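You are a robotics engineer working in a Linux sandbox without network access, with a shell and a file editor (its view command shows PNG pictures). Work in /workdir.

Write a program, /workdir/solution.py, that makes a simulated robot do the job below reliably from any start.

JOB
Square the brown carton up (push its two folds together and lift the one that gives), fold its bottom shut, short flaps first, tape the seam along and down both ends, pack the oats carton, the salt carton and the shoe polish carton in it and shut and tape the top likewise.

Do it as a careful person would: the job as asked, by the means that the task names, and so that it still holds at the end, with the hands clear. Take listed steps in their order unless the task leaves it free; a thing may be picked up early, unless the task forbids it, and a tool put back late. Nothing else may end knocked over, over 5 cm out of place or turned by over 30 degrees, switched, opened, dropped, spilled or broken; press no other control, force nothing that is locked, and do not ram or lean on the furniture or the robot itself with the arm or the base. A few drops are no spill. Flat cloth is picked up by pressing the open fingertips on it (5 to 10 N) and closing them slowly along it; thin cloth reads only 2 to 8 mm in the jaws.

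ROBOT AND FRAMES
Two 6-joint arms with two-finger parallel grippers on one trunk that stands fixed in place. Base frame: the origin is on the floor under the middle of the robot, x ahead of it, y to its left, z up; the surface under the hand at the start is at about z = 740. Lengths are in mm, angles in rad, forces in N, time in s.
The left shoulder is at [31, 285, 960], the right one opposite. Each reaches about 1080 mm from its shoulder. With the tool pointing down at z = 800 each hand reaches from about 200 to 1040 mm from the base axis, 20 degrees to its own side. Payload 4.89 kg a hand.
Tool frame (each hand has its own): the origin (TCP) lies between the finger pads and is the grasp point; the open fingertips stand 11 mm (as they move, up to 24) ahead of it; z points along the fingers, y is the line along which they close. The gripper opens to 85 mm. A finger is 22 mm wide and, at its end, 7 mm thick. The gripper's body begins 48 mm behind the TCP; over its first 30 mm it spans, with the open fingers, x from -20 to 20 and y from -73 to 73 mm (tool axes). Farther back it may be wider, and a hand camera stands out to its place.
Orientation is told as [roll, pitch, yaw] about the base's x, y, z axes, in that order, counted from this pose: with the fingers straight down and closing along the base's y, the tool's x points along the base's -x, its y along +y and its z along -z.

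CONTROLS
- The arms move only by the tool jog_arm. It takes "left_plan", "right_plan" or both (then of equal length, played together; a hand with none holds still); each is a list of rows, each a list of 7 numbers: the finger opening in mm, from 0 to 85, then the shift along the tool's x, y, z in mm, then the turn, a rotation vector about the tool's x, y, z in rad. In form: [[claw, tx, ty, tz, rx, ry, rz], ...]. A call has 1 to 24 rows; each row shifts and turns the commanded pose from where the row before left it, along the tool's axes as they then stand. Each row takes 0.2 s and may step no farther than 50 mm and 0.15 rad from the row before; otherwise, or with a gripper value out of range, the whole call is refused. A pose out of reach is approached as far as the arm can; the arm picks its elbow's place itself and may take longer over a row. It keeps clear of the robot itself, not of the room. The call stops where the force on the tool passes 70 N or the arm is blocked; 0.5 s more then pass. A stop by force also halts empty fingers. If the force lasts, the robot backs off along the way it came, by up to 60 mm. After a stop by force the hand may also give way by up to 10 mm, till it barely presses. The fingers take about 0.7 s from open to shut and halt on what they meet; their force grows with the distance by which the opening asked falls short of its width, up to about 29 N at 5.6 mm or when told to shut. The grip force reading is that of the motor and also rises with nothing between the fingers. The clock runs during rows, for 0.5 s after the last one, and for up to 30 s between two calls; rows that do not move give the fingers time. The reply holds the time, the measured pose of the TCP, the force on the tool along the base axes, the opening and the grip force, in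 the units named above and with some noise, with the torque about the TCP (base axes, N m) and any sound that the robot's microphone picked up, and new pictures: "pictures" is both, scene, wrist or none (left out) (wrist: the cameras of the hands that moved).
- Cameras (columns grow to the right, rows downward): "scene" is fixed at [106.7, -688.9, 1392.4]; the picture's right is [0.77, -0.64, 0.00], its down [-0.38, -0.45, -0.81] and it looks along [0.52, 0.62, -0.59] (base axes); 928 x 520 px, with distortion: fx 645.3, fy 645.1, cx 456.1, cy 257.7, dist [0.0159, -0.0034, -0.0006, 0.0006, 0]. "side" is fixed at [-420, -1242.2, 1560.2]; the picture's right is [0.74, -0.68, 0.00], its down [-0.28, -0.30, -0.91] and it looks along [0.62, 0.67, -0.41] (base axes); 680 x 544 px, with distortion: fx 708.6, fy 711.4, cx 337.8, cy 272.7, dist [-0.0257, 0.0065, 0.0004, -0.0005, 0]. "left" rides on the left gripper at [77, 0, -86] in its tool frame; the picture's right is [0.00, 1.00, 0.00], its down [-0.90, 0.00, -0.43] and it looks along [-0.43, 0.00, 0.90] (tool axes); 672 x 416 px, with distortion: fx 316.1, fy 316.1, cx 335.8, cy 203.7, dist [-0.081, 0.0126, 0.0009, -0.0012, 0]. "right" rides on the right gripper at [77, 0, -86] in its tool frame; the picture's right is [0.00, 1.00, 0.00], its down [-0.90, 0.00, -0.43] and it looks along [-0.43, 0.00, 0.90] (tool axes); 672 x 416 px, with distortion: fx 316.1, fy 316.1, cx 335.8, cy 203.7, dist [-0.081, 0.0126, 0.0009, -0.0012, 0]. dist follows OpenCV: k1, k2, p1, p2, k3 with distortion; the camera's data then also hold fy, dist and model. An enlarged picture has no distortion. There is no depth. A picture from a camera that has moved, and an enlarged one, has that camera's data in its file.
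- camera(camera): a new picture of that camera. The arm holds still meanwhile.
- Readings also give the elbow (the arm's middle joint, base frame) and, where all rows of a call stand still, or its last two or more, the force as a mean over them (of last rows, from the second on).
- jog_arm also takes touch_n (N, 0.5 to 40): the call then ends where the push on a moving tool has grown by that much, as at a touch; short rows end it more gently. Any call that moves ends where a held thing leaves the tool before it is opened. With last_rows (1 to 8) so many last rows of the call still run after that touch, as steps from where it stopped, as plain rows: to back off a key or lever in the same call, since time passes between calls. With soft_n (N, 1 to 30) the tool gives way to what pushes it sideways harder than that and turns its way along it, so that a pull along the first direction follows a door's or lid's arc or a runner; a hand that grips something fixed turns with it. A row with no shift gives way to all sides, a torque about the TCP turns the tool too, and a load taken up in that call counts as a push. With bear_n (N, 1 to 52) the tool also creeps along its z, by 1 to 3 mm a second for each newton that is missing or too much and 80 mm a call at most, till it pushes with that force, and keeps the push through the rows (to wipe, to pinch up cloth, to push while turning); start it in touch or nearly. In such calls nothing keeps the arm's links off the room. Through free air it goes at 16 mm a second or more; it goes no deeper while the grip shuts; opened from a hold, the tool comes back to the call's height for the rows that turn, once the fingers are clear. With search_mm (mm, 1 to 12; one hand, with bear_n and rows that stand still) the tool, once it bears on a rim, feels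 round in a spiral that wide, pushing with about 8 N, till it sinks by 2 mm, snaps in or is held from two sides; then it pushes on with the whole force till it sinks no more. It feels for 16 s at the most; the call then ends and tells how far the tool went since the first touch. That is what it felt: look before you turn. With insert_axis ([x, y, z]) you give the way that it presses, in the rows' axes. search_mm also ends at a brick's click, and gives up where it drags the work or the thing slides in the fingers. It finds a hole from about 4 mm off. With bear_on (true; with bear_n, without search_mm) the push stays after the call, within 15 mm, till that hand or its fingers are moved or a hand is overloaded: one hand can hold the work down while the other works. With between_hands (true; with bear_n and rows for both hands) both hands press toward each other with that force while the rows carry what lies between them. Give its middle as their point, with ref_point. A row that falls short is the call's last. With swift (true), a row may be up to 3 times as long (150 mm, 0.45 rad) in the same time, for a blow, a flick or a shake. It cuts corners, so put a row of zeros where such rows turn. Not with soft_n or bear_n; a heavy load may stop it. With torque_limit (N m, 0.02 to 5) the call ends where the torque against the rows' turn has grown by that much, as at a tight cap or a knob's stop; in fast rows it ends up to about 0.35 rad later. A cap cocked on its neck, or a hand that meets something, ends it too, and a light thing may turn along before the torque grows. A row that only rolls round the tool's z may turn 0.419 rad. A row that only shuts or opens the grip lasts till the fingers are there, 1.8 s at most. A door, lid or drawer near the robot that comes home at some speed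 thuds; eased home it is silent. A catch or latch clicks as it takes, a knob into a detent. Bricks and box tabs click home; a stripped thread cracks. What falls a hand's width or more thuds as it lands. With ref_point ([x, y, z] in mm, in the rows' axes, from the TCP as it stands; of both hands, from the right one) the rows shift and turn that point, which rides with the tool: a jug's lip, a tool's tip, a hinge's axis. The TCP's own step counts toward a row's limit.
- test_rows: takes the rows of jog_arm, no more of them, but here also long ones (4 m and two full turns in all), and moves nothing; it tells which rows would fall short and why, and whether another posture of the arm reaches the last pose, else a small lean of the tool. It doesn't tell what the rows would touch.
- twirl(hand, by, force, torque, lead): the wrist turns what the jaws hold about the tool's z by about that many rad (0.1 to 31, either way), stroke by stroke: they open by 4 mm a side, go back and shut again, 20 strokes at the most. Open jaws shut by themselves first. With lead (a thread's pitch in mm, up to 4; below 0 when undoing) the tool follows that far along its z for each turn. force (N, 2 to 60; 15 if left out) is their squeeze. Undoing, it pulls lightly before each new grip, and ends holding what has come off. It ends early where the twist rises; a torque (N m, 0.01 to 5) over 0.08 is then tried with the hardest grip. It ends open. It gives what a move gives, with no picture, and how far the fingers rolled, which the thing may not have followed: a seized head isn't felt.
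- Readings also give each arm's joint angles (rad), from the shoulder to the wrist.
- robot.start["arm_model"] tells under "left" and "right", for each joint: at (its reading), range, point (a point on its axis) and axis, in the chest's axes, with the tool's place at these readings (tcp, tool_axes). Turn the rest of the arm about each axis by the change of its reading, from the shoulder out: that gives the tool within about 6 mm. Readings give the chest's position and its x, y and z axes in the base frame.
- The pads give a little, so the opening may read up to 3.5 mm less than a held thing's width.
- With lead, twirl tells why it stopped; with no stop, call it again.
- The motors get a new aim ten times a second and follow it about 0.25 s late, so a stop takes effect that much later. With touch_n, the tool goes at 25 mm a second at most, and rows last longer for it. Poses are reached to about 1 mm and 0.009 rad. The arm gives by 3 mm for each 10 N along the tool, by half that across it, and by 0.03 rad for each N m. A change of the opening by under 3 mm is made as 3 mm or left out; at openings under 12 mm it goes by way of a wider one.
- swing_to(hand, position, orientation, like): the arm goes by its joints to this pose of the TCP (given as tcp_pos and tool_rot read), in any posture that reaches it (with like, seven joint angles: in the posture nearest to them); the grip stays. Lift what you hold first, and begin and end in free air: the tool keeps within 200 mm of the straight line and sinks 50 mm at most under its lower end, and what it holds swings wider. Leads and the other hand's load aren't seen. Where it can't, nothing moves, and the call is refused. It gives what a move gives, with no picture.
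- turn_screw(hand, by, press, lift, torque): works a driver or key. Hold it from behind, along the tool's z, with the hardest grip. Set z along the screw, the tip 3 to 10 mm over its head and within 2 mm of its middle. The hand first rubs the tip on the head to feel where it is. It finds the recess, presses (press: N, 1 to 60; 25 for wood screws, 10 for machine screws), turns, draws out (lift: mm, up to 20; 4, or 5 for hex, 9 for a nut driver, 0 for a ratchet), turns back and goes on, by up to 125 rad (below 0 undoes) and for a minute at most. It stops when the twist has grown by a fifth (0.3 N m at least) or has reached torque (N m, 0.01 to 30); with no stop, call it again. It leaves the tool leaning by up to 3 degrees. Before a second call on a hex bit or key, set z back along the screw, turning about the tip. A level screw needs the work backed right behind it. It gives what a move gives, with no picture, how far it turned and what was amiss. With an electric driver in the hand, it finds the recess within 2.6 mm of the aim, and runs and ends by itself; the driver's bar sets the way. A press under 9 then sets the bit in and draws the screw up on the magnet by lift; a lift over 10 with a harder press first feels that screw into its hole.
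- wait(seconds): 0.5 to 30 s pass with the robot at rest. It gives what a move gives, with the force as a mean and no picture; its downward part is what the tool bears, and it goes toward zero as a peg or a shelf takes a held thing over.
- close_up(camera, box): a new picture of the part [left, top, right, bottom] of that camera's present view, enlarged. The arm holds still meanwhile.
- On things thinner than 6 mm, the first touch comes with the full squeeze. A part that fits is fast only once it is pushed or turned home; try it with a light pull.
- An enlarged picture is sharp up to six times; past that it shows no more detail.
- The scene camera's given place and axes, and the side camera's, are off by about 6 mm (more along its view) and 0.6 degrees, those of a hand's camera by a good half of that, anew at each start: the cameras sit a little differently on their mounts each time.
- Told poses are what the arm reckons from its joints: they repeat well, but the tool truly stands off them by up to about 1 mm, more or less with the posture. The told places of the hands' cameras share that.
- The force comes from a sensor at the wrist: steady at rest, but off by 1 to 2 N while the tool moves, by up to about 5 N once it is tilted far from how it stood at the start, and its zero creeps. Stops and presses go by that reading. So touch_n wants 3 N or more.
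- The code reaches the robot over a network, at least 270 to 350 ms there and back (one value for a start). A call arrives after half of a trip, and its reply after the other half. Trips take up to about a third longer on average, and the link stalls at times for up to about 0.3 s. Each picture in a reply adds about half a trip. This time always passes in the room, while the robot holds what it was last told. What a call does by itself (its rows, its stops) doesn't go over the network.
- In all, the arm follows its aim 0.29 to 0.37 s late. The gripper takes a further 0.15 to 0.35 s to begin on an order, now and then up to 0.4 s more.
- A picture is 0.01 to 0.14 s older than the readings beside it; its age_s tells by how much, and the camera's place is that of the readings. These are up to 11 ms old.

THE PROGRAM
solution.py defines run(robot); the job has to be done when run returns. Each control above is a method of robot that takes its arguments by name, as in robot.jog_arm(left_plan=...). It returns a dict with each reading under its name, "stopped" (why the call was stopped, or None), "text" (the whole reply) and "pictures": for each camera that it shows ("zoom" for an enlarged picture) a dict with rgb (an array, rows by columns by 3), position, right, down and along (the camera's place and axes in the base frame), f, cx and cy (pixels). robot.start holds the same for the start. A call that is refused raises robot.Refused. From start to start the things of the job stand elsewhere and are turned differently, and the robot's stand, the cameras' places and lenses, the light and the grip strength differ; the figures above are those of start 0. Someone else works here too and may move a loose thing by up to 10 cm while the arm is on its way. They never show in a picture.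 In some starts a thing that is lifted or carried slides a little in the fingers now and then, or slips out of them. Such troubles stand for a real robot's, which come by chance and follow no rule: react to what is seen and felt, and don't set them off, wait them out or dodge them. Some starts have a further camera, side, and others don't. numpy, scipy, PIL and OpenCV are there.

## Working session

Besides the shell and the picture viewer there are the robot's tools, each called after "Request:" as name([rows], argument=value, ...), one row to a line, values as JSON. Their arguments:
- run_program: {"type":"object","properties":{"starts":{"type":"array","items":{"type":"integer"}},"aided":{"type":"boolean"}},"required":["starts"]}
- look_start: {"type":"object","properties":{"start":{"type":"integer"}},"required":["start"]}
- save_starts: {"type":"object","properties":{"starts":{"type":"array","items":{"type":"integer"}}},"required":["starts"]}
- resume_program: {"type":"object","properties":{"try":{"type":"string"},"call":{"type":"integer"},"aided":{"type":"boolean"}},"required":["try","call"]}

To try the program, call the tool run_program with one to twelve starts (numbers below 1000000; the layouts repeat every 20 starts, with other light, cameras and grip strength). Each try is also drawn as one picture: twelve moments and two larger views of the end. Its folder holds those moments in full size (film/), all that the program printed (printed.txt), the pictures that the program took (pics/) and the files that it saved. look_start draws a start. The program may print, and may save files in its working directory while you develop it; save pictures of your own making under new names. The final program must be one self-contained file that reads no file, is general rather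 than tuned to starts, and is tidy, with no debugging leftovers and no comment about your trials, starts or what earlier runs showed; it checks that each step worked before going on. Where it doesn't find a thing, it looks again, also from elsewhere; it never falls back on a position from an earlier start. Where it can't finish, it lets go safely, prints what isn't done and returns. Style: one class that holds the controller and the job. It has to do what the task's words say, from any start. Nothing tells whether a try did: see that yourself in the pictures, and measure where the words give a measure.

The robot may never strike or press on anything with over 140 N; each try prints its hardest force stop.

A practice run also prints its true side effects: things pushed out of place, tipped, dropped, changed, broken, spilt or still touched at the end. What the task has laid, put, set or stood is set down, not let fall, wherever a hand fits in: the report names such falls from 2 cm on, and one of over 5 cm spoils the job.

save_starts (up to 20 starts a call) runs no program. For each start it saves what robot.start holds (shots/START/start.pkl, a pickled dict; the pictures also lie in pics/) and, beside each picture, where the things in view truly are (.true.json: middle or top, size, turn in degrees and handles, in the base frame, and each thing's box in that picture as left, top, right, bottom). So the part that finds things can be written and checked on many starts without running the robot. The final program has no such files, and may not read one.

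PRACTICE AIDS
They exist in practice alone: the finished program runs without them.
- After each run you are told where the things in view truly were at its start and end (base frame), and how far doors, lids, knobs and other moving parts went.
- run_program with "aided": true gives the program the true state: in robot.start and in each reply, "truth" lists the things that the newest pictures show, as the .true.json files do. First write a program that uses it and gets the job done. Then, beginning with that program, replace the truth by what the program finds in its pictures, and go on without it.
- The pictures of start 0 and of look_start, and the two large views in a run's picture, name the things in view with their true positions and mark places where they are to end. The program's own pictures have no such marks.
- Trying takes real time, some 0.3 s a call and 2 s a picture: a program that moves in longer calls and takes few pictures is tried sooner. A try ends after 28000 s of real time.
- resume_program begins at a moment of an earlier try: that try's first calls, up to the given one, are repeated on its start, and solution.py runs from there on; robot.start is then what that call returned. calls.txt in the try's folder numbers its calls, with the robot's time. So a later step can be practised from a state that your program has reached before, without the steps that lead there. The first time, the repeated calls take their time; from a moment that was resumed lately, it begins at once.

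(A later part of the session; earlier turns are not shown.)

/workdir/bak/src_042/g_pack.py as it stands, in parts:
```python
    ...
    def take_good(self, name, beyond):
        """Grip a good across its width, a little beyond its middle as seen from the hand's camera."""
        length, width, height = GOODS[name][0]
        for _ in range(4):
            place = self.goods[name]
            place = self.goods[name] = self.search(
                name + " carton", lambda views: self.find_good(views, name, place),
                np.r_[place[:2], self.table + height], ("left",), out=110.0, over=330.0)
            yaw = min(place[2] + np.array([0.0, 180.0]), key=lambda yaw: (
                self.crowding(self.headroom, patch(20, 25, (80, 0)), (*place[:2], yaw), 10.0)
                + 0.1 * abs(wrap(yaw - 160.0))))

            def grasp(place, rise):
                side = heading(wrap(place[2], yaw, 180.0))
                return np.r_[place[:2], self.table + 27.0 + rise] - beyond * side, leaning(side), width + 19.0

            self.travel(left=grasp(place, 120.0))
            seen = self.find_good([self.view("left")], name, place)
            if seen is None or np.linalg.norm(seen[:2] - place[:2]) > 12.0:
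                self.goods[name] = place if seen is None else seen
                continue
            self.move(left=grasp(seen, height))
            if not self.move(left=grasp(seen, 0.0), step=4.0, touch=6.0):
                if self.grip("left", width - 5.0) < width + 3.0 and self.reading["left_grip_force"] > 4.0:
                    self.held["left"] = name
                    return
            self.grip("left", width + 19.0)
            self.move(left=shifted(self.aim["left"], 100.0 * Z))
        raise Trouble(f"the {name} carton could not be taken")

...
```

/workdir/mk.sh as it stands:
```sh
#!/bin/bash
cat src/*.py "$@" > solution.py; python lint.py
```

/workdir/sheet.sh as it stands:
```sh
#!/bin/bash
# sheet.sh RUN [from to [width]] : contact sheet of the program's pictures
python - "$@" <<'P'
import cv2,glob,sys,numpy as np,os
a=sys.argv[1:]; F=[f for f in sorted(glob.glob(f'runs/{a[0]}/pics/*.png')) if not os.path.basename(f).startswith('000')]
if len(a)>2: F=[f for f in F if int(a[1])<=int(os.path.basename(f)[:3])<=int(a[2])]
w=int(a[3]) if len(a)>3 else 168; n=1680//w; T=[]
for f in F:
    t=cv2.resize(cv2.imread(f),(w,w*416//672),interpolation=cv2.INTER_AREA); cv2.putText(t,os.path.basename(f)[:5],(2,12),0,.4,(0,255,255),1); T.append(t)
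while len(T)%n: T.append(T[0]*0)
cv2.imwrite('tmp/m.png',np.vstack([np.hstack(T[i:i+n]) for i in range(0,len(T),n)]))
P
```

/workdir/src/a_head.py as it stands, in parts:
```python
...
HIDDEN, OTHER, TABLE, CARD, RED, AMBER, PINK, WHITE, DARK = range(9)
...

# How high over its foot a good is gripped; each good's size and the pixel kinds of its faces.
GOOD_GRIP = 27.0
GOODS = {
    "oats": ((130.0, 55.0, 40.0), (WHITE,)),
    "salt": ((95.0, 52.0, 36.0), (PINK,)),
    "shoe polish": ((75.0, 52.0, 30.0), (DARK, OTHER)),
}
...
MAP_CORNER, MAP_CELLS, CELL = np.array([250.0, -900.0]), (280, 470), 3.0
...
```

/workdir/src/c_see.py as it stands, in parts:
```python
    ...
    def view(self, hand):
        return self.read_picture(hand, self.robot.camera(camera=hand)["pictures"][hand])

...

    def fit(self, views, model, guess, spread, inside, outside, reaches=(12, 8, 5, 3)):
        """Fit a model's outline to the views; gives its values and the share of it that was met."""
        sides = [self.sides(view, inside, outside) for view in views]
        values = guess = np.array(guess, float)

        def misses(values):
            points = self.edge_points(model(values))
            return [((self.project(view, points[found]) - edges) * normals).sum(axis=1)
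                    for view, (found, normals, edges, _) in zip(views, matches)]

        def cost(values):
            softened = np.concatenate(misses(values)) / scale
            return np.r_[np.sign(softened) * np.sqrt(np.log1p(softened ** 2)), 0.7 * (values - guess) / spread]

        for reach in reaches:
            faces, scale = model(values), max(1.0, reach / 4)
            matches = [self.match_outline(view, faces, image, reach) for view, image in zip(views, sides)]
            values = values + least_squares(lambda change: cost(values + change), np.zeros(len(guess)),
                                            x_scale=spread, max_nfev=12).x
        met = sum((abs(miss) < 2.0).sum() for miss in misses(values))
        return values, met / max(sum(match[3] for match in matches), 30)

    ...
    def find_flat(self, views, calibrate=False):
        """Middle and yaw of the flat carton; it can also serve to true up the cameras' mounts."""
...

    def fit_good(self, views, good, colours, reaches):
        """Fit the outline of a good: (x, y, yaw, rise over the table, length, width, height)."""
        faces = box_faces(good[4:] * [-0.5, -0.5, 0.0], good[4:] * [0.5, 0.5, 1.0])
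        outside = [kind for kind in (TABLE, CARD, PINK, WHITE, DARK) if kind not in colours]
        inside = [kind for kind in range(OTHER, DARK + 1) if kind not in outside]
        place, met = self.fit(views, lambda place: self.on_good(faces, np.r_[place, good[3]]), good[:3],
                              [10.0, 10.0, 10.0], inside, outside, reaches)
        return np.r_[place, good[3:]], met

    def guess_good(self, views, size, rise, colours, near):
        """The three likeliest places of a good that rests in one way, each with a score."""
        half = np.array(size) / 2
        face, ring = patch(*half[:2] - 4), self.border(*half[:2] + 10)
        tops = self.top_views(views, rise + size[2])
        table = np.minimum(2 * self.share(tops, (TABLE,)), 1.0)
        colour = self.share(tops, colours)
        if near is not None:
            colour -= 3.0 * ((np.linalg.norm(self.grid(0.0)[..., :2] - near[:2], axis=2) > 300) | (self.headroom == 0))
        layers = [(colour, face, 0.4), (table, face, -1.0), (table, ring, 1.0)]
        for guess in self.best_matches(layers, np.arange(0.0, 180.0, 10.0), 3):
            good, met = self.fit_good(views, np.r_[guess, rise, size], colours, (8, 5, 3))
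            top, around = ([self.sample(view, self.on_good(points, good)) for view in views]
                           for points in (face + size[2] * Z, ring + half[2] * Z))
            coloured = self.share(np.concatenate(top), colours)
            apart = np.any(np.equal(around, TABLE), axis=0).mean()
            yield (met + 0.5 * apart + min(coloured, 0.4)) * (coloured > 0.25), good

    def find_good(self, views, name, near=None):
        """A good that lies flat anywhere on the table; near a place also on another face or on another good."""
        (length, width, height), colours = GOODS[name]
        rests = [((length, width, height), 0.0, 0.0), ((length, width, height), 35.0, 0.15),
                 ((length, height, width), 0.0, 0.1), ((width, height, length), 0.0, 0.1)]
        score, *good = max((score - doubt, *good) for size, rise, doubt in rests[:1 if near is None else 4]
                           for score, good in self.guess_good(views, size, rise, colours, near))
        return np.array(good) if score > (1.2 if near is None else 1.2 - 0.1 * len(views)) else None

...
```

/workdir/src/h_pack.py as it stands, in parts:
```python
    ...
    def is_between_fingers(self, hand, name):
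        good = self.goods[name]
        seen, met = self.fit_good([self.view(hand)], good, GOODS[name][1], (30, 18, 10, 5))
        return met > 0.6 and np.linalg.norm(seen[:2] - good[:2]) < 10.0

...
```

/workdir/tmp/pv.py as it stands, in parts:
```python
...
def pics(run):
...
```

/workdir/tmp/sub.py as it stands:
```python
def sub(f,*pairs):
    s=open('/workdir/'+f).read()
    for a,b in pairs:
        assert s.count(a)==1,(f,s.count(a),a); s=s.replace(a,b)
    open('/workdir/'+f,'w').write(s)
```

```bash
cd /workdir; PYTHONPATH=tmp python - <<'E'
from sub import sub
sub('src/a_head.py',('''# How high over its foot a good is gripped; each good's size and the pixel kinds of its faces.''',
'''# How high over its foot a good is gripped; each good's size, the pixel kinds of its faces,
# and by how many pixels blur widens its outline.'''),
('(WHITE,)),','(WHITE,), 0.5),'),('(PINK,)),','(PINK,), 1.5),'),('(DARK, OTHER)),','(DARK, OTHER), -0.5),'))
sub('src/c_see.py',('reaches=(12, 8, 5, 3)):','reaches=(12, 8, 5, 3), fringe=0.0):'),
('* normals).sum(axis=1)\n','* normals).sum(axis=1) + fringe\n'),
('''    def fit_good(self, views, good, colours, reaches):
        """Fit the outline of a good: (x, y, yaw, rise over the table, length, width, height)."""
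''','''    def fit_good(self, views, name, good, reaches):
        """Fit the outline of a good: (x, y, yaw, rise over the table, length, width, height)."""
        _, colours, fringe = GOODS[name]
'''),
('inside, outside, reaches)\n','inside, outside, reaches, fringe)\n'),
('''    def guess_good(self, views, size, rise, colours, near):''','''    def guess_good(self, views, name, size, rise, near):'''),
('''        half = np.array(size) / 2
''','''        half, colours = np.array(size) / 2, GOODS[name][1]
'''),
('self.fit_good(views, np.r_[guess, rise, size], colours, (8, 5, 3))','self.fit_good(views, name, np.r_[guess, rise, size], (8, 5, 3))'),
('(length, width, height), colours = GOODS[name]','length, width, height = GOODS[name][0]'),
('self.guess_good(views, size, rise, colours, near)','self.guess_good(views, name, size, rise, near)'))
sub('src/h_pack.py',('self.fit_good([self.view(hand)], good, GOODS[name][1], (30, 18, 10, 5))','self.fit_good([self.view(hand)], name, good, (30, 18, 10, 5))'))
E
./mk.sh; cd tmp; cat > bf.py <<'E'
from pv import *
for run in sys.argv[1:]:
    p,V=pics(run); K=sorted(V); S=[V[k] for k in K[:6]]; f=p.find_flat(S,True); p.goods={n:p.find_good(S,n) for n in GOODS}; p.headroom=np.ones(MAP_CELLS); o=run[-3:]
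    if any(g is None for g in p.goods.values()): print(o,'survey',p.goods); continue
    for a,b in zip(K,K[1:]):
        if abs(V[b]['place'][2]-854)<3 and V[a]['place'][2]>1050:
            name=min(GOODS,key=lambda n:np.linalg.norm(p.goods[n][:2]-(V[b]['place']+95*V[b]['axes'][2]*[1.9,1.9,0])[:2]))
            g=p.find_good([V[a]],name,p.goods[name])
            if g is None: o+=' %s None'%name[:4]; continue
            p.goods[name]=g; s,met=p.fit_good([V[b]],name,g,(30,18,10,5)); o+=' %s%s %.2f/%.0f'%(name[:2],'' if g[3]==0 and tuple(g[4:])==GOODS[name][0] else '!!',met,np.linalg.norm(s[:2]-g[:2]))
    print(o,flush=True)
E
export OMP_NUM_THREADS=1 OPENBLAS_NUM_THREADS=1; (python bf.py 080_start15{0,1,2,3,4,5,6,7,8,9} > a.txt) & python bf.py 081_start16{0,1,2,3,4,5,6,7,8,9}; wait; cat a.txt
```

```text
160 oa 1.00/1 sa 1.00/2 sh 0.80/2
161 oa 1.00/1 sa 0.96/1 sh 0.81/1
162 oa 1.00/2 salt None sa 0.41/4 sh 1.00/3
163 oa 0.80/1 sa 0.83/2 sh 0.93/3
164 oa 1.00/0 sa 0.93/1 sh 0.57/1
165 oa 0.80/1 sa 0.81/3 sh 0.73/3
166 oa 0.65/1 sa 0.68/2 sh 0.69/3
167 oa 0.93/2 sa 0.68/2 sh 1.00/0
168 oa 0.93/2 sa 0.84/3 sa 0.84/2 sh 0.83/1
169 oa 1.00/1 sa 0.97/1 sh 0.84/1
150 oa 0.86/2 sa 0.57/1 sh 0.67/3
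151 oa 1.00/1 sa 0.90/1 sh 0.90/4
152 oa 0.97/1 sa 0.75/2 sh 0.97/2
153 oa 0.93/0 sa 0.88/1 sh 0.90/0
154 oa 1.00/0 sa 0.90/3 sh 0.81/2
155 oa 0.73/2 sa 0.67/2 sh 0.67/1
156 oa 0.93/1 oa 0.93/1 oa 0.93/1 sa 1.00/2 sh 0.87/2
157 oa 1.00/1 sa 0.93/1 sh 0.70/4
158 oa 1.00/1 sa 1.00/1 sh 0.93/2
159 oa 0.95/3 sa 0.97/2 sh 0.84/0
```

```bash
cd /workdir; sed -i 's/return met > 0.6 and np.linalg.norm(seen\[:2\] - good\[:2\]) < 10.0/return met > 0.5 and np.linalg.norm(seen[:2] - good[:2]) < 10.0/' src/h_pack.py; ./sheet.sh 081_start162 90 420 210
```

```text
(no output)
```

View /workdir/tmp/m.png

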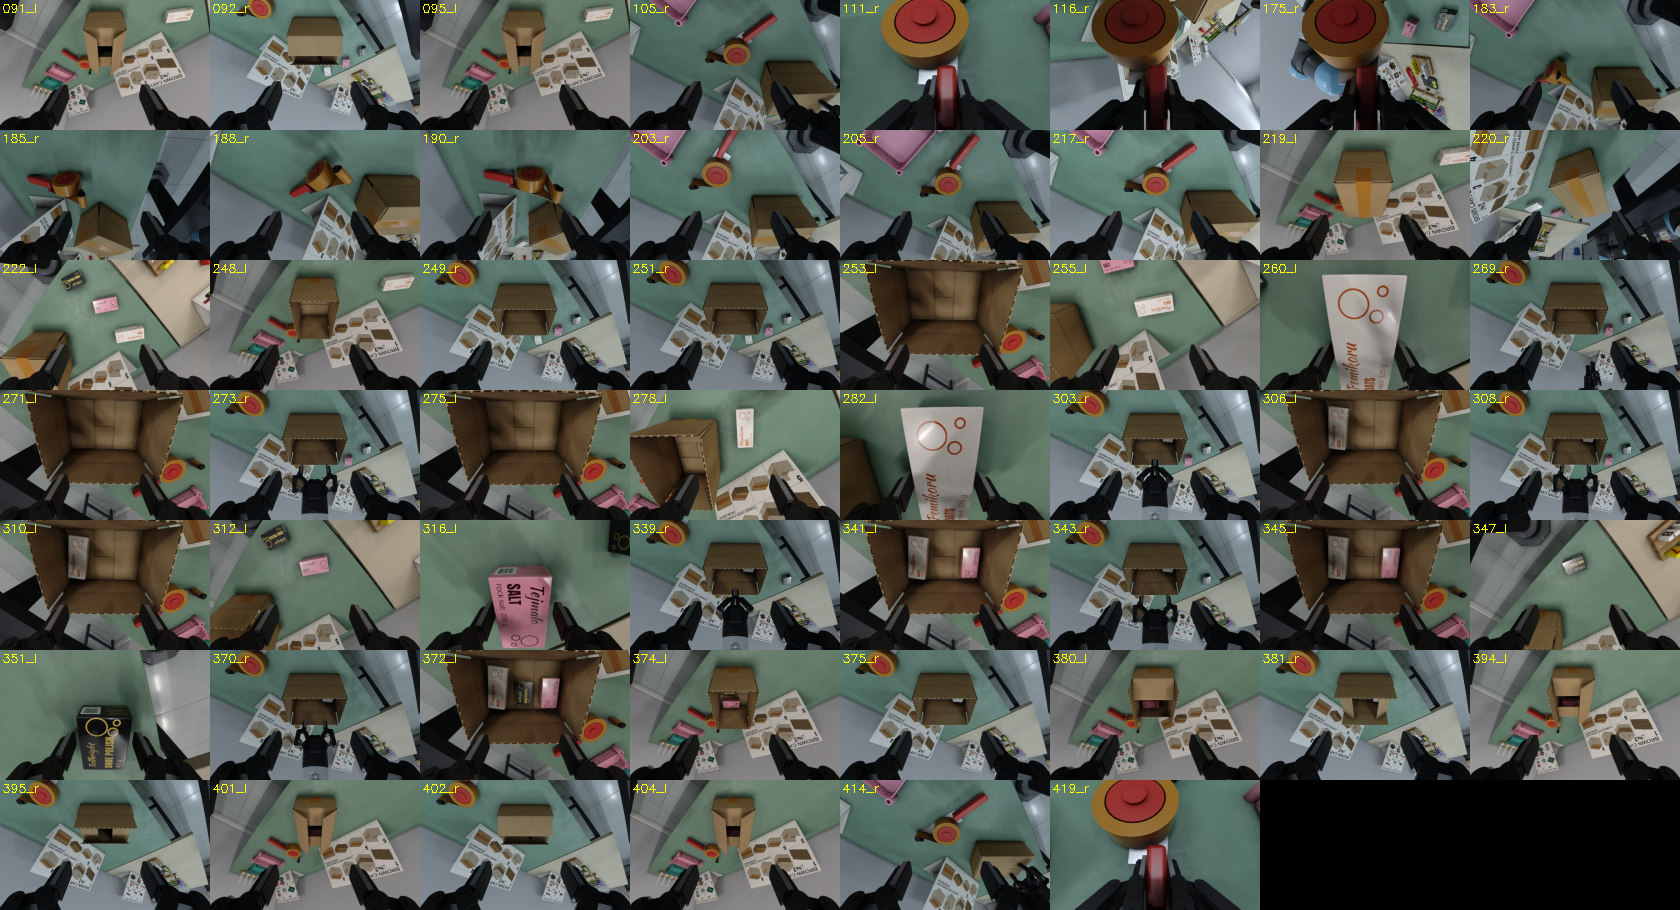

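```bash
cd /workdir && ./mk.sh && awk 'length>120' solution.py | wc -l && wc -l solution.py && diff bak/solution_081.py solution.py
```

```text
0
1541 solution.py
48c48,49
< # How high over its foot a good is gripped; each good's size and the pixel kinds of its faces.
---
> # How high over its foot a good is gripped; each good's size, the pixel kinds of its faces,
> # and by how many pixels blur widens its outline.
51,53c52,54
<     "oats": ((130.0, 55.0, 40.0), (WHITE,)),
<     "salt": ((95.0, 52.0, 36.0), (PINK,)),
<     "shoe polish": ((75.0, 52.0, 30.0), (DARK, OTHER)),
---
>     "oats": ((130.0, 55.0, 40.0), (WHITE,), 0.5),
>     "salt": ((95.0, 52.0, 36.0), (PINK,), 1.5),
>     "shoe polish": ((75.0, 52.0, 30.0), (DARK, OTHER), -0.5),
486c487
<     def fit(self, views, model, guess, spread, inside, outside, reaches=(12, 8, 5, 3)):
---
>     def fit(self, views, model, guess, spread, inside, outside, reaches=(12, 8, 5, 3), fringe=0.0):
493c494
<             return [((self.project(view, points[found]) - edges) * normals).sum(axis=1)
---
>             return [((self.project(view, points[found]) - edges) * normals).sum(axis=1) + fringe
555c556
<     def fit_good(self, views, good, colours, reaches):
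---
>     def fit_good(self, views, name, good, reaches):
556a558
>         _, colours, fringe = GOODS[name]
561c563
<                               [10.0, 10.0, 10.0], inside, outside, reaches)
---
>                               [10.0, 10.0, 10.0], inside, outside, reaches, fringe)
564c566
<     def guess_good(self, views, size, rise, colours, near):
---
>     def guess_good(self, views, name, size, rise, near):
566c568
<         half = np.array(size) / 2
---
>         half, colours = np.array(size) / 2, GOODS[name][1]
575c577
<             good, met = self.fit_good(views, np.r_[guess, rise, size], colours, (8, 5, 3))
---
>             good, met = self.fit_good(views, name, np.r_[guess, rise, size], (8, 5, 3))
584c586
<         (length, width, height), colours = GOODS[name]
---
>         length, width, height = GOODS[name][0]
588c590
<                            for score, good in self.guess_good(views, size, rise, colours, near))
---
>                            for score, good in self.guess_good(views, name, size, rise, near))
1386,1387c1388,1389
<         seen, met = self.fit_good([self.view(hand)], good, GOODS[name][1], (30, 18, 10, 5))
<         return met > 0.6 and np.linalg.norm(seen[:2] - good[:2]) < 10.0
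---
>         seen, met = self.fit_good([self.view(hand)], name, good, (30, 18, 10, 5))
>         return met > 0.5 and np.linalg.norm(seen[:2] - good[:2]) < 10.0
```

```bash
cd /workdir && cp -r src bak/src_082 && cp solution.py bak/solution_082.py && python -c "import ast;ast.parse(open('solution.py').read())" && ls
```

```text
bak
cam.py
dev.py
e1.py
e2.py
e3.py
e4.py
e5.py
e6.py
e_sq.py
endpics.sh
kin.py
last.sh
lib.py
lint.py
mk.sh
mont.py
mv.sh
pics
runs
sheet.sh
shots
solution.py
src
start0
t.py
tmp
```

Request:
run_program(starts=[170,171,172,173,174,175,176,177,178,179])

```text
start 170: the program ran to its end; ended at 1085 s after 412 calls; force stops 0; side effects: none; picture: runs/082_start170/film.png
truly, at the start (base frame, mm): brown carton middle [486.0, -155.0, 742.0], turned -87.0 degrees; oats carton middle [675.0, 183.0, 760.0], turned -1.0 degrees; brown carton inside top [441.0, -158.0, 828.0], turned -87.0 degrees; salt carton middle [546.0, 59.0, 758.0], turned -14.0 degrees; shoe polish carton middle [420.0, 172.0, 755.0], turned -84.0 degrees; brown carton back top flap middle [588.0, -320.0, 752.0], turned to 0.0 degrees (shut 90.0, open 0.0); brown carton right top flap middle [586.0, -355.0, 745.0], turned to -0.0 degrees (shut 90.0, open 0.0); brown carton back wall middle [494.0, -325.0, 752.0], turned to 178.0 degrees (shut 90.0, open 0.0); brown carton right wall middle [496.0, -360.0, 745.0], turned to 2.0 degrees (shut 90.0, open 0.0); brown carton front top flap middle [579.0, -150.0, 742.0], turned to 0.0 degrees (shut 90.0, open 0.0); seven tile middle [610.0, 410.0, 777.0], turned -90.0 degrees; brown carton left top flap middle [574.0, -116.0, 749.0], turned to 0.0 degrees (shut 90.0, open 0.0); eight tile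 middle [540.0, 410.0, 777.0], turned -90.0 degrees; leaflet middle [881.0, -122.0, 873.0], turned -99.0 degrees; six tile middle [610.0, 460.0, 777.0], turned -90.0 degrees; red tape gun middle [624.0, -565.0, 769.0], turned 29.0 degrees
truly, at the end (base frame, mm): brown carton middle [637.0, -115.0, 792.0], turned -45.0 degrees; oats carton middle [519.0, -119.0, 767.0], turned -145.0 degrees; brown carton inside top [576.0, -177.0, 748.0], turned -45.0 degrees; salt carton middle [625.0, -248.0, 765.0], turned -133.0 degrees; shoe polish carton middle [567.0, -191.0, 758.0], turned 46.0 degrees; brown carton left top flap middle [520.0, -121.0, 839.0], turned to 89.8 degrees (shut 90.0, open 0.0); brown carton left wall middle [489.0, -91.0, 792.0], turned to 89.9 degrees (shut 90.0, open 0.0); brown carton right top flap middle [631.0, -232.0, 839.0], turned to 89.8 degrees (shut 90.0, open 0.0); brown carton right wall middle [662.0, -263.0, 792.0], turned to 89.9 degrees (shut 90.0, open 0.0); brown carton back top flap middle [545.0, -208.0, 843.0], turned to 89.7 degrees (shut 90.0, open 0.0); brown carton front top flap middle [606.0, -146.0, 843.0], turned to 90.0 degrees (shut 90.0, open 0.0); brown carton left bottom flap middle [520.0, -121.0, 745.0], turned to 89.7 degrees (shut 90.0, open 0.0); brown carton back wall middle [514.0, -238.0, 792.0], turned to 90.1 degrees (shut 90.0, open 0.0); brown carton right bottom flap middle [631.0, -232.0, 745.0], turned to 89.7 degrees (shut 90.0, open 0.0); red tape gun middle [630.0, -566.0, 769.0], turned 29.0 degrees; brown carton front bottom flap middle [606.0, -146.0, 742.0], turned to 90.0 degrees (shut 90.0, open 0.0)
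truly, parts that move: brown carton back top flap turns from 90 (shut) to 0 (open) degrees: 0 at the start, -0.4 to 90.3 on the way, 89.7 at the end; brown carton right top flap turns from 90 (shut) to 0 (open) degrees: -0 at the start, -0 to 96.9 on the way, 89.8 at the end; brown carton back wall turns from 90 (shut) to 0 (open) degrees: 178 at the start, 51 to 178 on the way, 90.1 at the end; brown carton right wall turns from 90 (shut) to 0 (open) degrees: 2 at the start, 2 to 129 on the way, 89.9 at the end; brown carton front top flap turns from 90 (shut) to 0 (open) degrees: 0 at the start, -0.8 to 90.3 on the way, 90 at the end; brown carton left top flap turns from 90 (shut) to 0 (open) degrees: 0 at the start, 0 to 96.2 on the way, 89.8 at the end; brown carton left bottom flap turns from 90 (shut) to 0 (open) degrees: 0 at the start, 0 to 95.6 on the way, 89.7 at the end; brown carton back bottom flap turns from 90 (shut) to 0 (open) degrees: 0 at the start, 0 to 90.3 on the way, 90 at the end
The carton is packed and taped shut.

start 171: the program ran to its end; ended at 1021 s after 382 calls; force stops 0; side effects: none; picture: runs/082_start171/film.png
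truly, at the start (base frame, mm): brown carton middle [651.0, 4.0, 742.0], turned -99.0 degrees; oats carton middle [809.0, 238.0, 760.0], turned -31.0 degrees; brown carton inside top [607.0, 11.0, 828.0], turned -99.0 degrees; salt carton middle [456.0, 143.0, 758.0], turned 148.0 degrees; shoe polish carton middle [577.0, 305.0, 755.0], turned -152.0 degrees; eight tile middle [590.0, 510.0, 777.0], turned -90.0 degrees; seven tile middle [660.0, 510.0, 777.0], turned -90.0 degrees; three tile middle [590.0, 560.0, 777.0], turned -90.0 degrees; six tile middle [660.0, 560.0, 777.0], turned -90.0 degrees; brown carton back bottom flap middle [532.0, -149.0, 752.0], turned to 0.0 degrees (shut 90.0, open 0.0); zero tile middle [590.0, 610.0, 777.0], turned -90.0 degrees; brown carton right bottom flap middle [531.0, -185.0, 745.0], turned to -0.0 degrees (shut 90.0, open 0.0); brown carton back wall middle [625.0, -164.0, 752.0], turned to 178.0 degrees (shut 90.0, open 0.0); five tile middle [660.0, 610.0, 777.0], turned -90.0 degrees; brown carton right wall middle [619.0, -199.0, 745.0], turned to 2.0 degrees (shut 90.0, open 0.0); brown carton back top flap middle [718.0, -178.0, 752.0], turned to 0.0 degrees (shut 90.0, open 0.0)
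truly, at the end (base frame, mm): brown carton middle [666.0, -95.0, 792.0], turned -45.0 degrees; oats carton middle [548.0, -98.0, 767.0], turned -146.0 degrees; brown carton inside top [605.0, -156.0, 748.0], turned -45.0 degrees; salt carton middle [651.0, -227.0, 765.0], turned 44.0 degrees; shoe polish carton middle [593.0, -170.0, 758.0], turned 46.0 degrees; brown carton left top flap middle [549.0, -100.0, 839.0], turned to 89.8 degrees (shut 90.0, open 0.0); brown carton left wall middle [519.0, -70.0, 792.0], turned to 89.9 degrees (shut 90.0, open 0.0); brown carton right top flap middle [660.0, -212.0, 839.0], turned to 89.8 degrees (shut 90.0, open 0.0); brown carton right wall middle [690.0, -243.0, 792.0], turned to 89.9 degrees (shut 90.0, open 0.0); brown carton front top flap middle [636.0, -125.0, 843.0], turned to 90.0 degrees (shut 90.0, open 0.0); brown carton back top flap middle [574.0, -187.0, 843.0], turned to 89.8 degrees (shut 90.0, open 0.0); red tape gun middle [659.0, -428.0, 769.0], turned -3.0 degrees; brown carton left bottom flap middle [549.0, -100.0, 745.0], turned to 89.7 degrees (shut 90.0, open 0.0); brown carton right bottom flap middle [660.0, -212.0, 745.0], turned to 89.7 degrees (shut 90.0, open 0.0); brown carton back wall middle [543.0, -217.0, 792.0], turned to 90.1 degrees (shut 90.0, open 0.0); brown carton front bottom flap middle [636.0, -125.0, 742.0], turned to 90.0 degrees (shut 90.0, open 0.0)
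truly, parts that move: brown carton back bottom flap turns from 90 (shut) to 0 (open) degrees: 0 at the start, 0 to 90.3 on the way, 90 at the end; brown carton right bottom flap turns from 90 (shut) to 0 (open) degrees: -0 at the start, -0 to 97.5 on the way, 89.7 at the end; brown carton back wall turns from 90 (shut) to 0 (open) degrees: 178 at the start, 51.3 to 178 on the way, 90.1 at the end; brown carton right wall turns from 90 (shut) to 0 (open) degrees: 2 at the start, 2 to 128.7 on the way, 89.9 at the end; brown carton back top flap turns from 90 (shut) to 0 (open) degrees: 0 at the start, -0.7 to 90.3 on the way, 89.8 at the end; brown carton left bottom flap turns from 90 (shut) to 0 (open) degrees: 0 at the start, 0 to 97 on the way, 89.7 at the end; brown carton front bottom flap turns from 90 (shut) to 0 (open) degrees: 0 at the start, -0.7 to 90.3 on the way, 90 at the end; brown carton left wall turns from 90 (shut) to 0 (open) degrees: 2 at the start, 2 to 128.7 on the way, 89.9 at the end
The carton is packed and taped shut.

start 172: the program ran to its end; ended at 1018 s after 381 calls; force stops 0; side effects: none; picture: runs/082_start172/film.png
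truly, at the start (base frame, mm): brown carton middle [595.0, -130.0, 742.0], turned -90.0 degrees; oats carton middle [731.0, 108.0, 760.0], turned -9.0 degrees; brown carton inside top [550.0, -130.0, 828.0], turned -90.0 degrees; salt carton middle [596.0, 176.0, 758.0], turned 69.0 degrees; shoe polish carton middle [440.0, 84.0, 755.0], turned -153.0 degrees; brown carton back top flap middle [689.0, -300.0, 752.0], turned to 0.0 degrees (shut 90.0, open 0.0); brown carton right top flap middle [685.0, -335.0, 745.0], turned to -0.0 degrees (shut 90.0, open 0.0); brown carton back wall middle [595.0, -300.0, 752.0], turned to 178.0 degrees (shut 90.0, open 0.0); seven tile middle [660.0, 410.0, 777.0], turned -90.0 degrees; eight tile middle [590.0, 410.0, 777.0], turned -90.0 degrees; brown carton right wall middle [595.0, -335.0, 745.0], turned to 2.0 degrees (shut 90.0, open 0.0); six tile middle [660.0, 460.0, 777.0], turned -90.0 degrees; three tile middle [590.0, 460.0, 777.0], turned -90.0 degrees; brown carton front top flap middle [689.0, -130.0, 742.0], turned to 0.0 degrees (shut 90.0, open 0.0); brown carton back bottom flap middle [501.0, -300.0, 752.0], turned to 0.0 degrees (shut 90.0, open 0.0); brown carton left top flap middle [685.0, -95.0, 749.0], turned to 0.0 degrees (shut 90.0, open 0.0)
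truly, at the end (base frame, mm): brown carton middle [667.0, -115.0, 792.0], turned -45.0 degrees; oats carton middle [551.0, -118.0, 767.0], turned -147.0 degrees; brown carton inside top [605.0, -176.0, 748.0], turned -45.0 degrees; salt carton middle [652.0, -246.0, 765.0], turned -135.0 degrees; shoe polish carton middle [591.0, -192.0, 758.0], turned 48.0 degrees; brown carton left top flap middle [550.0, -121.0, 839.0], turned to 89.8 degrees (shut 90.0, open 0.0); brown carton left wall middle [519.0, -90.0, 792.0], turned to 89.9 degrees (shut 90.0, open 0.0); brown carton right top flap middle [661.0, -232.0, 839.0], turned to 89.8 degrees (shut 90.0, open 0.0); brown carton right wall middle [691.0, -263.0, 792.0], turned to 89.9 degrees (shut 90.0, open 0.0); brown carton front top flap middle [636.0, -146.0, 843.0], turned to 90.1 degrees (shut 90.0, open 0.0); brown carton back top flap middle [574.0, -207.0, 843.0], turned to 89.8 degrees (shut 90.0, open 0.0); brown carton left bottom flap middle [550.0, -121.0, 745.0], turned to 89.7 degrees (shut 90.0, open 0.0); brown carton back wall middle [544.0, -238.0, 792.0], turned to 90.1 degrees (shut 90.0, open 0.0); brown carton right bottom flap middle [661.0, -232.0, 745.0], turned to 89.7 degrees (shut 90.0, open 0.0); red tape gun middle [628.0, -568.0, 769.0], turned 10.0 degrees; brown carton front bottom flap middle [636.0, -146.0, 742.0], turned to 90.0 degrees (shut 90.0, open 0.0)
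truly, parts that move: brown carton back top flap turns from 90 (shut) to 0 (open) degrees: 0 at the start, -0.6 to 90.3 on the way, 89.8 at the end; brown carton right top flap turns from 90 (shut) to 0 (open) degrees: -0 at the start, -0 to 97.6 on the way, 89.8 at the end; brown carton back wall turns from 90 (shut) to 0 (open) degrees: 178 at the start, 50.9 to 178 on the way, 90.1 at the end; brown carton right wall turns from 90 (shut) to 0 (open) degrees: 2 at the start, 2 to 129.1 on the way, 89.9 at the end; brown carton front top flap turns from 90 (shut) to 0 (open) degrees: 0 at the start, -0.2 to 90.3 on the way, 90.1 at the end; brown carton back bottom flap turns from 90 (shut) to 0 (open) degrees: 0 at the start, 0 to 90.3 on the way, 90 at the end; brown carton left top flap turns from 90 (shut) to 0 (open) degrees: 0 at the start, 0 to 96 on the way, 89.8 at the end; brown carton left bottom flap turns from 90 (shut) to 0 (open) degrees: 0 at the start, 0 to 95.9 on the way, 89.7 at the end
The carton is packed and taped shut.

start 173: the program ran to its end; ended at 1056 s after 401 calls; force stops 0; side effects: none; picture: runs/082_start173/film.png
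truly, at the start (base frame, mm): brown carton middle [696.0, -116.0, 742.0], turned -101.0 degrees; oats carton middle [725.0, 64.0, 760.0], turned 171.0 degrees; brown carton inside top [652.0, -108.0, 828.0], turned -101.0 degrees; salt carton middle [657.0, 202.0, 758.0], turned 77.0 degrees; shoe polish carton middle [877.0, 122.0, 755.0], turned -116.0 degrees; brown carton back bottom flap middle [572.0, -265.0, 752.0], turned to 0.0 degrees (shut 90.0, open 0.0); brown carton back wall middle [664.0, -283.0, 752.0], turned to 178.0 degrees (shut 90.0, open 0.0); brown carton right bottom flap middle [570.0, -301.0, 745.0], turned to -0.0 degrees (shut 90.0, open 0.0); brown carton right wall middle [658.0, -317.0, 745.0], turned to 2.0 degrees (shut 90.0, open 0.0); brown carton front bottom flap middle [603.0, -98.0, 742.0], turned to 0.0 degrees (shut 90.0, open 0.0); brown carton back top flap middle [757.0, -300.0, 752.0], turned to 0.0 degrees (shut 90.0, open 0.0); brown carton left bottom flap middle [614.0, -65.0, 749.0], turned to 0.0 degrees (shut 90.0, open 0.0); brown carton right top flap middle [746.0, -334.0, 745.0], turned to -0.0 degrees (shut 90.0, open 0.0); brown carton left wall middle [702.0, -81.0, 749.0], turned to 2.0 degrees (shut 90.0, open 0.0); eight tile middle [690.0, 410.0, 777.0], turned -90.0 degrees; brown carton front top flap middle [788.0, -133.0, 742.0], turned to 0.0 degrees (shut 90.0, open 0.0)
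truly, at the end (base frame, mm): brown carton middle [714.0, -116.0, 792.0], turned -44.0 degrees; oats carton middle [595.0, -121.0, 767.0], turned 36.0 degrees; brown carton inside top [653.0, -178.0, 748.0], turned -44.0 degrees; salt carton middle [699.0, -250.0, 765.0], turned -134.0 degrees; shoe polish carton middle [639.0, -193.0, 758.0], turned 46.0 degrees; brown carton left top flap middle [597.0, -123.0, 839.0], turned to 89.8 degrees (shut 90.0, open 0.0); brown carton left wall middle [566.0, -93.0, 792.0], turned to 89.8 degrees (shut 90.0, open 0.0); brown carton right top flap middle [709.0, -233.0, 839.0], turned to 89.8 degrees (shut 90.0, open 0.0); brown carton right wall middle [740.0, -263.0, 792.0], turned to 89.8 degrees (shut 90.0, open 0.0); brown carton back top flap middle [623.0, -209.0, 843.0], turned to 89.8 degrees (shut 90.0, open 0.0); brown carton front top flap middle [684.0, -147.0, 843.0], turned to 90.1 degrees (shut 90.0, open 0.0); brown carton left bottom flap middle [597.0, -123.0, 745.0], turned to 89.7 degrees (shut 90.0, open 0.0); brown carton back wall middle [593.0, -240.0, 792.0], turned to 90.2 degrees (shut 90.0, open 0.0); brown carton right bottom flap middle [709.0, -233.0, 745.0], turned to 89.7 degrees (shut 90.0, open 0.0); brown carton back bottom flap middle [623.0, -209.0, 742.0], turned to 90.0 degrees (shut 90.0, open 0.0); brown carton front bottom flap middle [684.0, -147.0, 742.0], turned to 90.0 degrees (shut 90.0, open 0.0)
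truly, parts that move: brown carton back bottom flap turns from 90 (shut) to 0 (open) degrees: 0 at the start, 0 to 90.3 on the way, 90 at the end; brown carton back wall turns from 90 (shut) to 0 (open) degrees: 178 at the start, 51 to 178 on the way, 90.2 at the end; brown carton right bottom flap turns from 90 (shut) to 0 (open) degrees: -0 at the start, -0 to 97.2 on the way, 89.7 at the end; brown carton right wall turns from 90 (shut) to 0 (open) degrees: 2 at the start, 2 to 129 on the way, 89.8 at the end; brown carton front bottom flap turns from 90 (shut) to 0 (open) degrees: 0 at the start, -0.5 to 90.3 on the way, 90 at the end; brown carton back top flap turns from 90 (shut) to 0 (open) degrees: 0 at the start, -0.4 to 90.3 on the way, 89.8 at the end; brown carton left bottom flap turns from 90 (shut) to 0 (open) degrees: 0 at the start, 0 to 95.1 on the way, 89.7 at the end; brown carton right top flap turns from 90 (shut) to 0 (open) degrees: -0 at the start, -0 to 97.7 on the way, 89.8 at the end
The carton is packed and taped shut.

start 174: the program ran to its end; ended at 999 s after 389 calls; force stops 0; side effects: none; picture: runs/082_start174/film.png
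truly, at the start (base frame, mm): brown carton middle [695.0, -230.0, 742.0], turned -90.0 degrees; oats carton middle [876.0, 49.0, 760.0], turned 110.0 degrees; brown carton inside top [650.0, -230.0, 828.0], turned -90.0 degrees; salt carton middle [696.0, -22.0, 758.0], turned -160.0 degrees; shoe polish carton middle [571.0, 102.0, 755.0], turned 140.0 degrees; brown carton front bottom flap middle [601.0, -230.0, 742.0], turned to 0.0 degrees (shut 90.0, open 0.0); brown carton left bottom flap middle [605.0, -195.0, 749.0], turned to 0.0 degrees (shut 90.0, open 0.0); brown carton back bottom flap middle [601.0, -400.0, 752.0], turned to 0.0 degrees (shut 90.0, open 0.0); brown carton right bottom flap middle [605.0, -435.0, 745.0], turned to -0.0 degrees (shut 90.0, open 0.0); brown carton left wall middle [695.0, -195.0, 749.0], turned to 2.0 degrees (shut 90.0, open 0.0); brown carton back wall middle [695.0, -400.0, 752.0], turned to 178.0 degrees (shut 90.0, open 0.0); eight tile middle [690.0, 310.0, 777.0], turned -90.0 degrees; brown carton right wall middle [695.0, -435.0, 745.0], turned to 2.0 degrees (shut 90.0, open 0.0); seven tile middle [760.0, 310.0, 777.0], turned -90.0 degrees; brown carton left top flap middle [785.0, -195.0, 749.0], turned to 0.0 degrees (shut 90.0, open 0.0); brown carton front top flap middle [789.0, -230.0, 742.0], turned to 0.0 degrees (shut 90.0, open 0.0)
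truly, at the end (base frame, mm): brown carton middle [685.0, -188.0, 792.0], turned -45.0 degrees; oats carton middle [569.0, -192.0, 767.0], turned 34.0 degrees; brown carton inside top [624.0, -250.0, 748.0], turned -45.0 degrees; salt carton middle [675.0, -321.0, 765.0], turned 47.0 degrees; shoe polish carton middle [613.0, -265.0, 758.0], turned -133.0 degrees; brown carton left top flap middle [568.0, -195.0, 839.0], turned to 89.7 degrees (shut 90.0, open 0.0); brown carton left wall middle [537.0, -165.0, 792.0], turned to 89.8 degrees (shut 90.0, open 0.0); brown carton right top flap middle [680.0, -306.0, 839.0], turned to 89.7 degrees (shut 90.0, open 0.0); brown carton right wall middle [710.0, -336.0, 792.0], turned to 89.8 degrees (shut 90.0, open 0.0); brown carton front top flap middle [654.0, -219.0, 843.0], turned to 90.0 degrees (shut 90.0, open 0.0); brown carton back top flap middle [593.0, -282.0, 843.0], turned to 89.8 degrees (shut 90.0, open 0.0); brown carton left bottom flap middle [568.0, -195.0, 745.0], turned to 89.7 degrees (shut 90.0, open 0.0); brown carton back wall middle [563.0, -312.0, 792.0], turned to 90.2 degrees (shut 90.0, open 0.0); brown carton right bottom flap middle [680.0, -306.0, 745.0], turned to 89.7 degrees (shut 90.0, open 0.0); brown carton front bottom flap middle [654.0, -219.0, 742.0], turned to 90.0 degrees (shut 90.0, open 0.0); brown carton back bottom flap middle [593.0, -282.0, 742.0], turned to 90.0 degrees (shut 90.0, open 0.0)
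truly, parts that move: brown carton front bottom flap turns from 90 (shut) to 0 (open) degrees: 0 at the start, -0.7 to 90.3 on the way, 90 at the end; brown carton left bottom flap turns from 90 (shut) to 0 (open) degrees: 0 at the start, 0 to 96.9 on the way, 89.7 at the end; brown carton back bottom flap turns from 90 (shut) to 0 (open) degrees: 0 at the start, 0 to 90.3 on the way, 90 at the end; brown carton right bottom flap turns from 90 (shut) to 0 (open) degrees: -0 at the start, -0 to 97 on the way, 89.7 at the end; brown carton left wall turns from 90 (shut) to 0 (open) degrees: 2 at the start, 2 to 129.5 on the way, 89.8 at the end; brown carton back wall turns from 90 (shut) to 0 (open) degrees: 178 at the start, 50.5 to 178 on the way, 90.2 at the end; brown carton right wall turns from 90 (shut) to 0 (open) degrees: 2 at the start, 2 to 129.5 on the way, 89.8 at the end; brown carton left top flap turns from 90 (shut) to 0 (open) degrees: 0 at the start, 0 to 95.6 on the way, 89.7 at the end
The carton is packed and taped shut.

start 175: the program ran to its end; ended at 1007 s after 378 calls; force stops 0; side effects: none; picture: runs/082_start175/film.png
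truly, at the start (base frame, mm): brown carton middle [720.0, -241.0, 742.0], turned -102.0 degrees; oats carton middle [786.0, 69.0, 760.0], turned 71.0 degrees; brown carton inside top [676.0, -231.0, 828.0], turned -102.0 degrees; salt carton middle [654.0, 86.0, 758.0], turned -80.0 degrees; shoe polish carton middle [624.0, -35.0, 755.0], turned 119.0 degrees; brown carton back wall middle [684.0, -407.0, 752.0], turned to 178.0 degrees (shut 90.0, open 0.0); brown carton back bottom flap middle [592.0, -387.0, 752.0], turned to 0.0 degrees (shut 90.0, open 0.0); brown carton right wall middle [676.0, -441.0, 745.0], turned to 2.0 degrees (shut 90.0, open 0.0); brown carton right bottom flap middle [588.0, -422.0, 745.0], turned to -0.0 degrees (shut 90.0, open 0.0); brown carton back top flap middle [775.0, -427.0, 752.0], turned to 0.0 degrees (shut 90.0, open 0.0); brown carton right top flap middle [764.0, -460.0, 745.0], turned to -0.0 degrees (shut 90.0, open 0.0); brown carton front bottom flap middle [628.0, -221.0, 742.0], turned to 0.0 degrees (shut 90.0, open 0.0); eight tile middle [690.0, 310.0, 777.0], turned -90.0 degrees; brown carton left wall middle [728.0, -207.0, 749.0], turned to 2.0 degrees (shut 90.0, open 0.0); brown carton left bottom flap middle [640.0, -187.0, 749.0], turned to 0.0 degrees (shut 90.0, open 0.0); seven tile middle [760.0, 310.0, 777.0], turned -90.0 degrees
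truly, at the end (base frame, mm): brown carton middle [683.0, -194.0, 792.0], turned -45.0 degrees; oats carton middle [569.0, -197.0, 767.0], turned -147.0 degrees; brown carton inside top [622.0, -256.0, 748.0], turned -45.0 degrees; salt carton middle [674.0, -325.0, 765.0], turned 48.0 degrees; shoe polish carton middle [609.0, -266.0, 758.0], turned 46.0 degrees; brown carton left top flap middle [566.0, -200.0, 839.0], turned to 89.8 degrees (shut 90.0, open 0.0); brown carton left wall middle [535.0, -170.0, 792.0], turned to 89.8 degrees (shut 90.0, open 0.0); brown carton right top flap middle [678.0, -311.0, 839.0], turned to 89.8 degrees (shut 90.0, open 0.0); brown carton right wall middle [708.0, -342.0, 792.0], turned to 89.8 degrees (shut 90.0, open 0.0); brown carton front top flap middle [652.0, -225.0, 843.0], turned to 90.1 degrees (shut 90.0, open 0.0); brown carton back top flap middle [591.0, -287.0, 843.0], turned to 89.8 degrees (shut 90.0, open 0.0); brown carton left bottom flap middle [566.0, -200.0, 745.0], turned to 89.7 degrees (shut 90.0, open 0.0); brown carton right bottom flap middle [678.0, -311.0, 745.0], turned to 89.7 degrees (shut 90.0, open 0.0); brown carton back wall middle [561.0, -318.0, 792.0], turned to 90.2 degrees (shut 90.0, open 0.0); red tape gun middle [808.0, -626.0, 769.0], turned 7.0 degrees; brown carton front bottom flap middle [652.0, -225.0, 742.0], turned to 90.0 degrees (shut 90.0, open 0.0)
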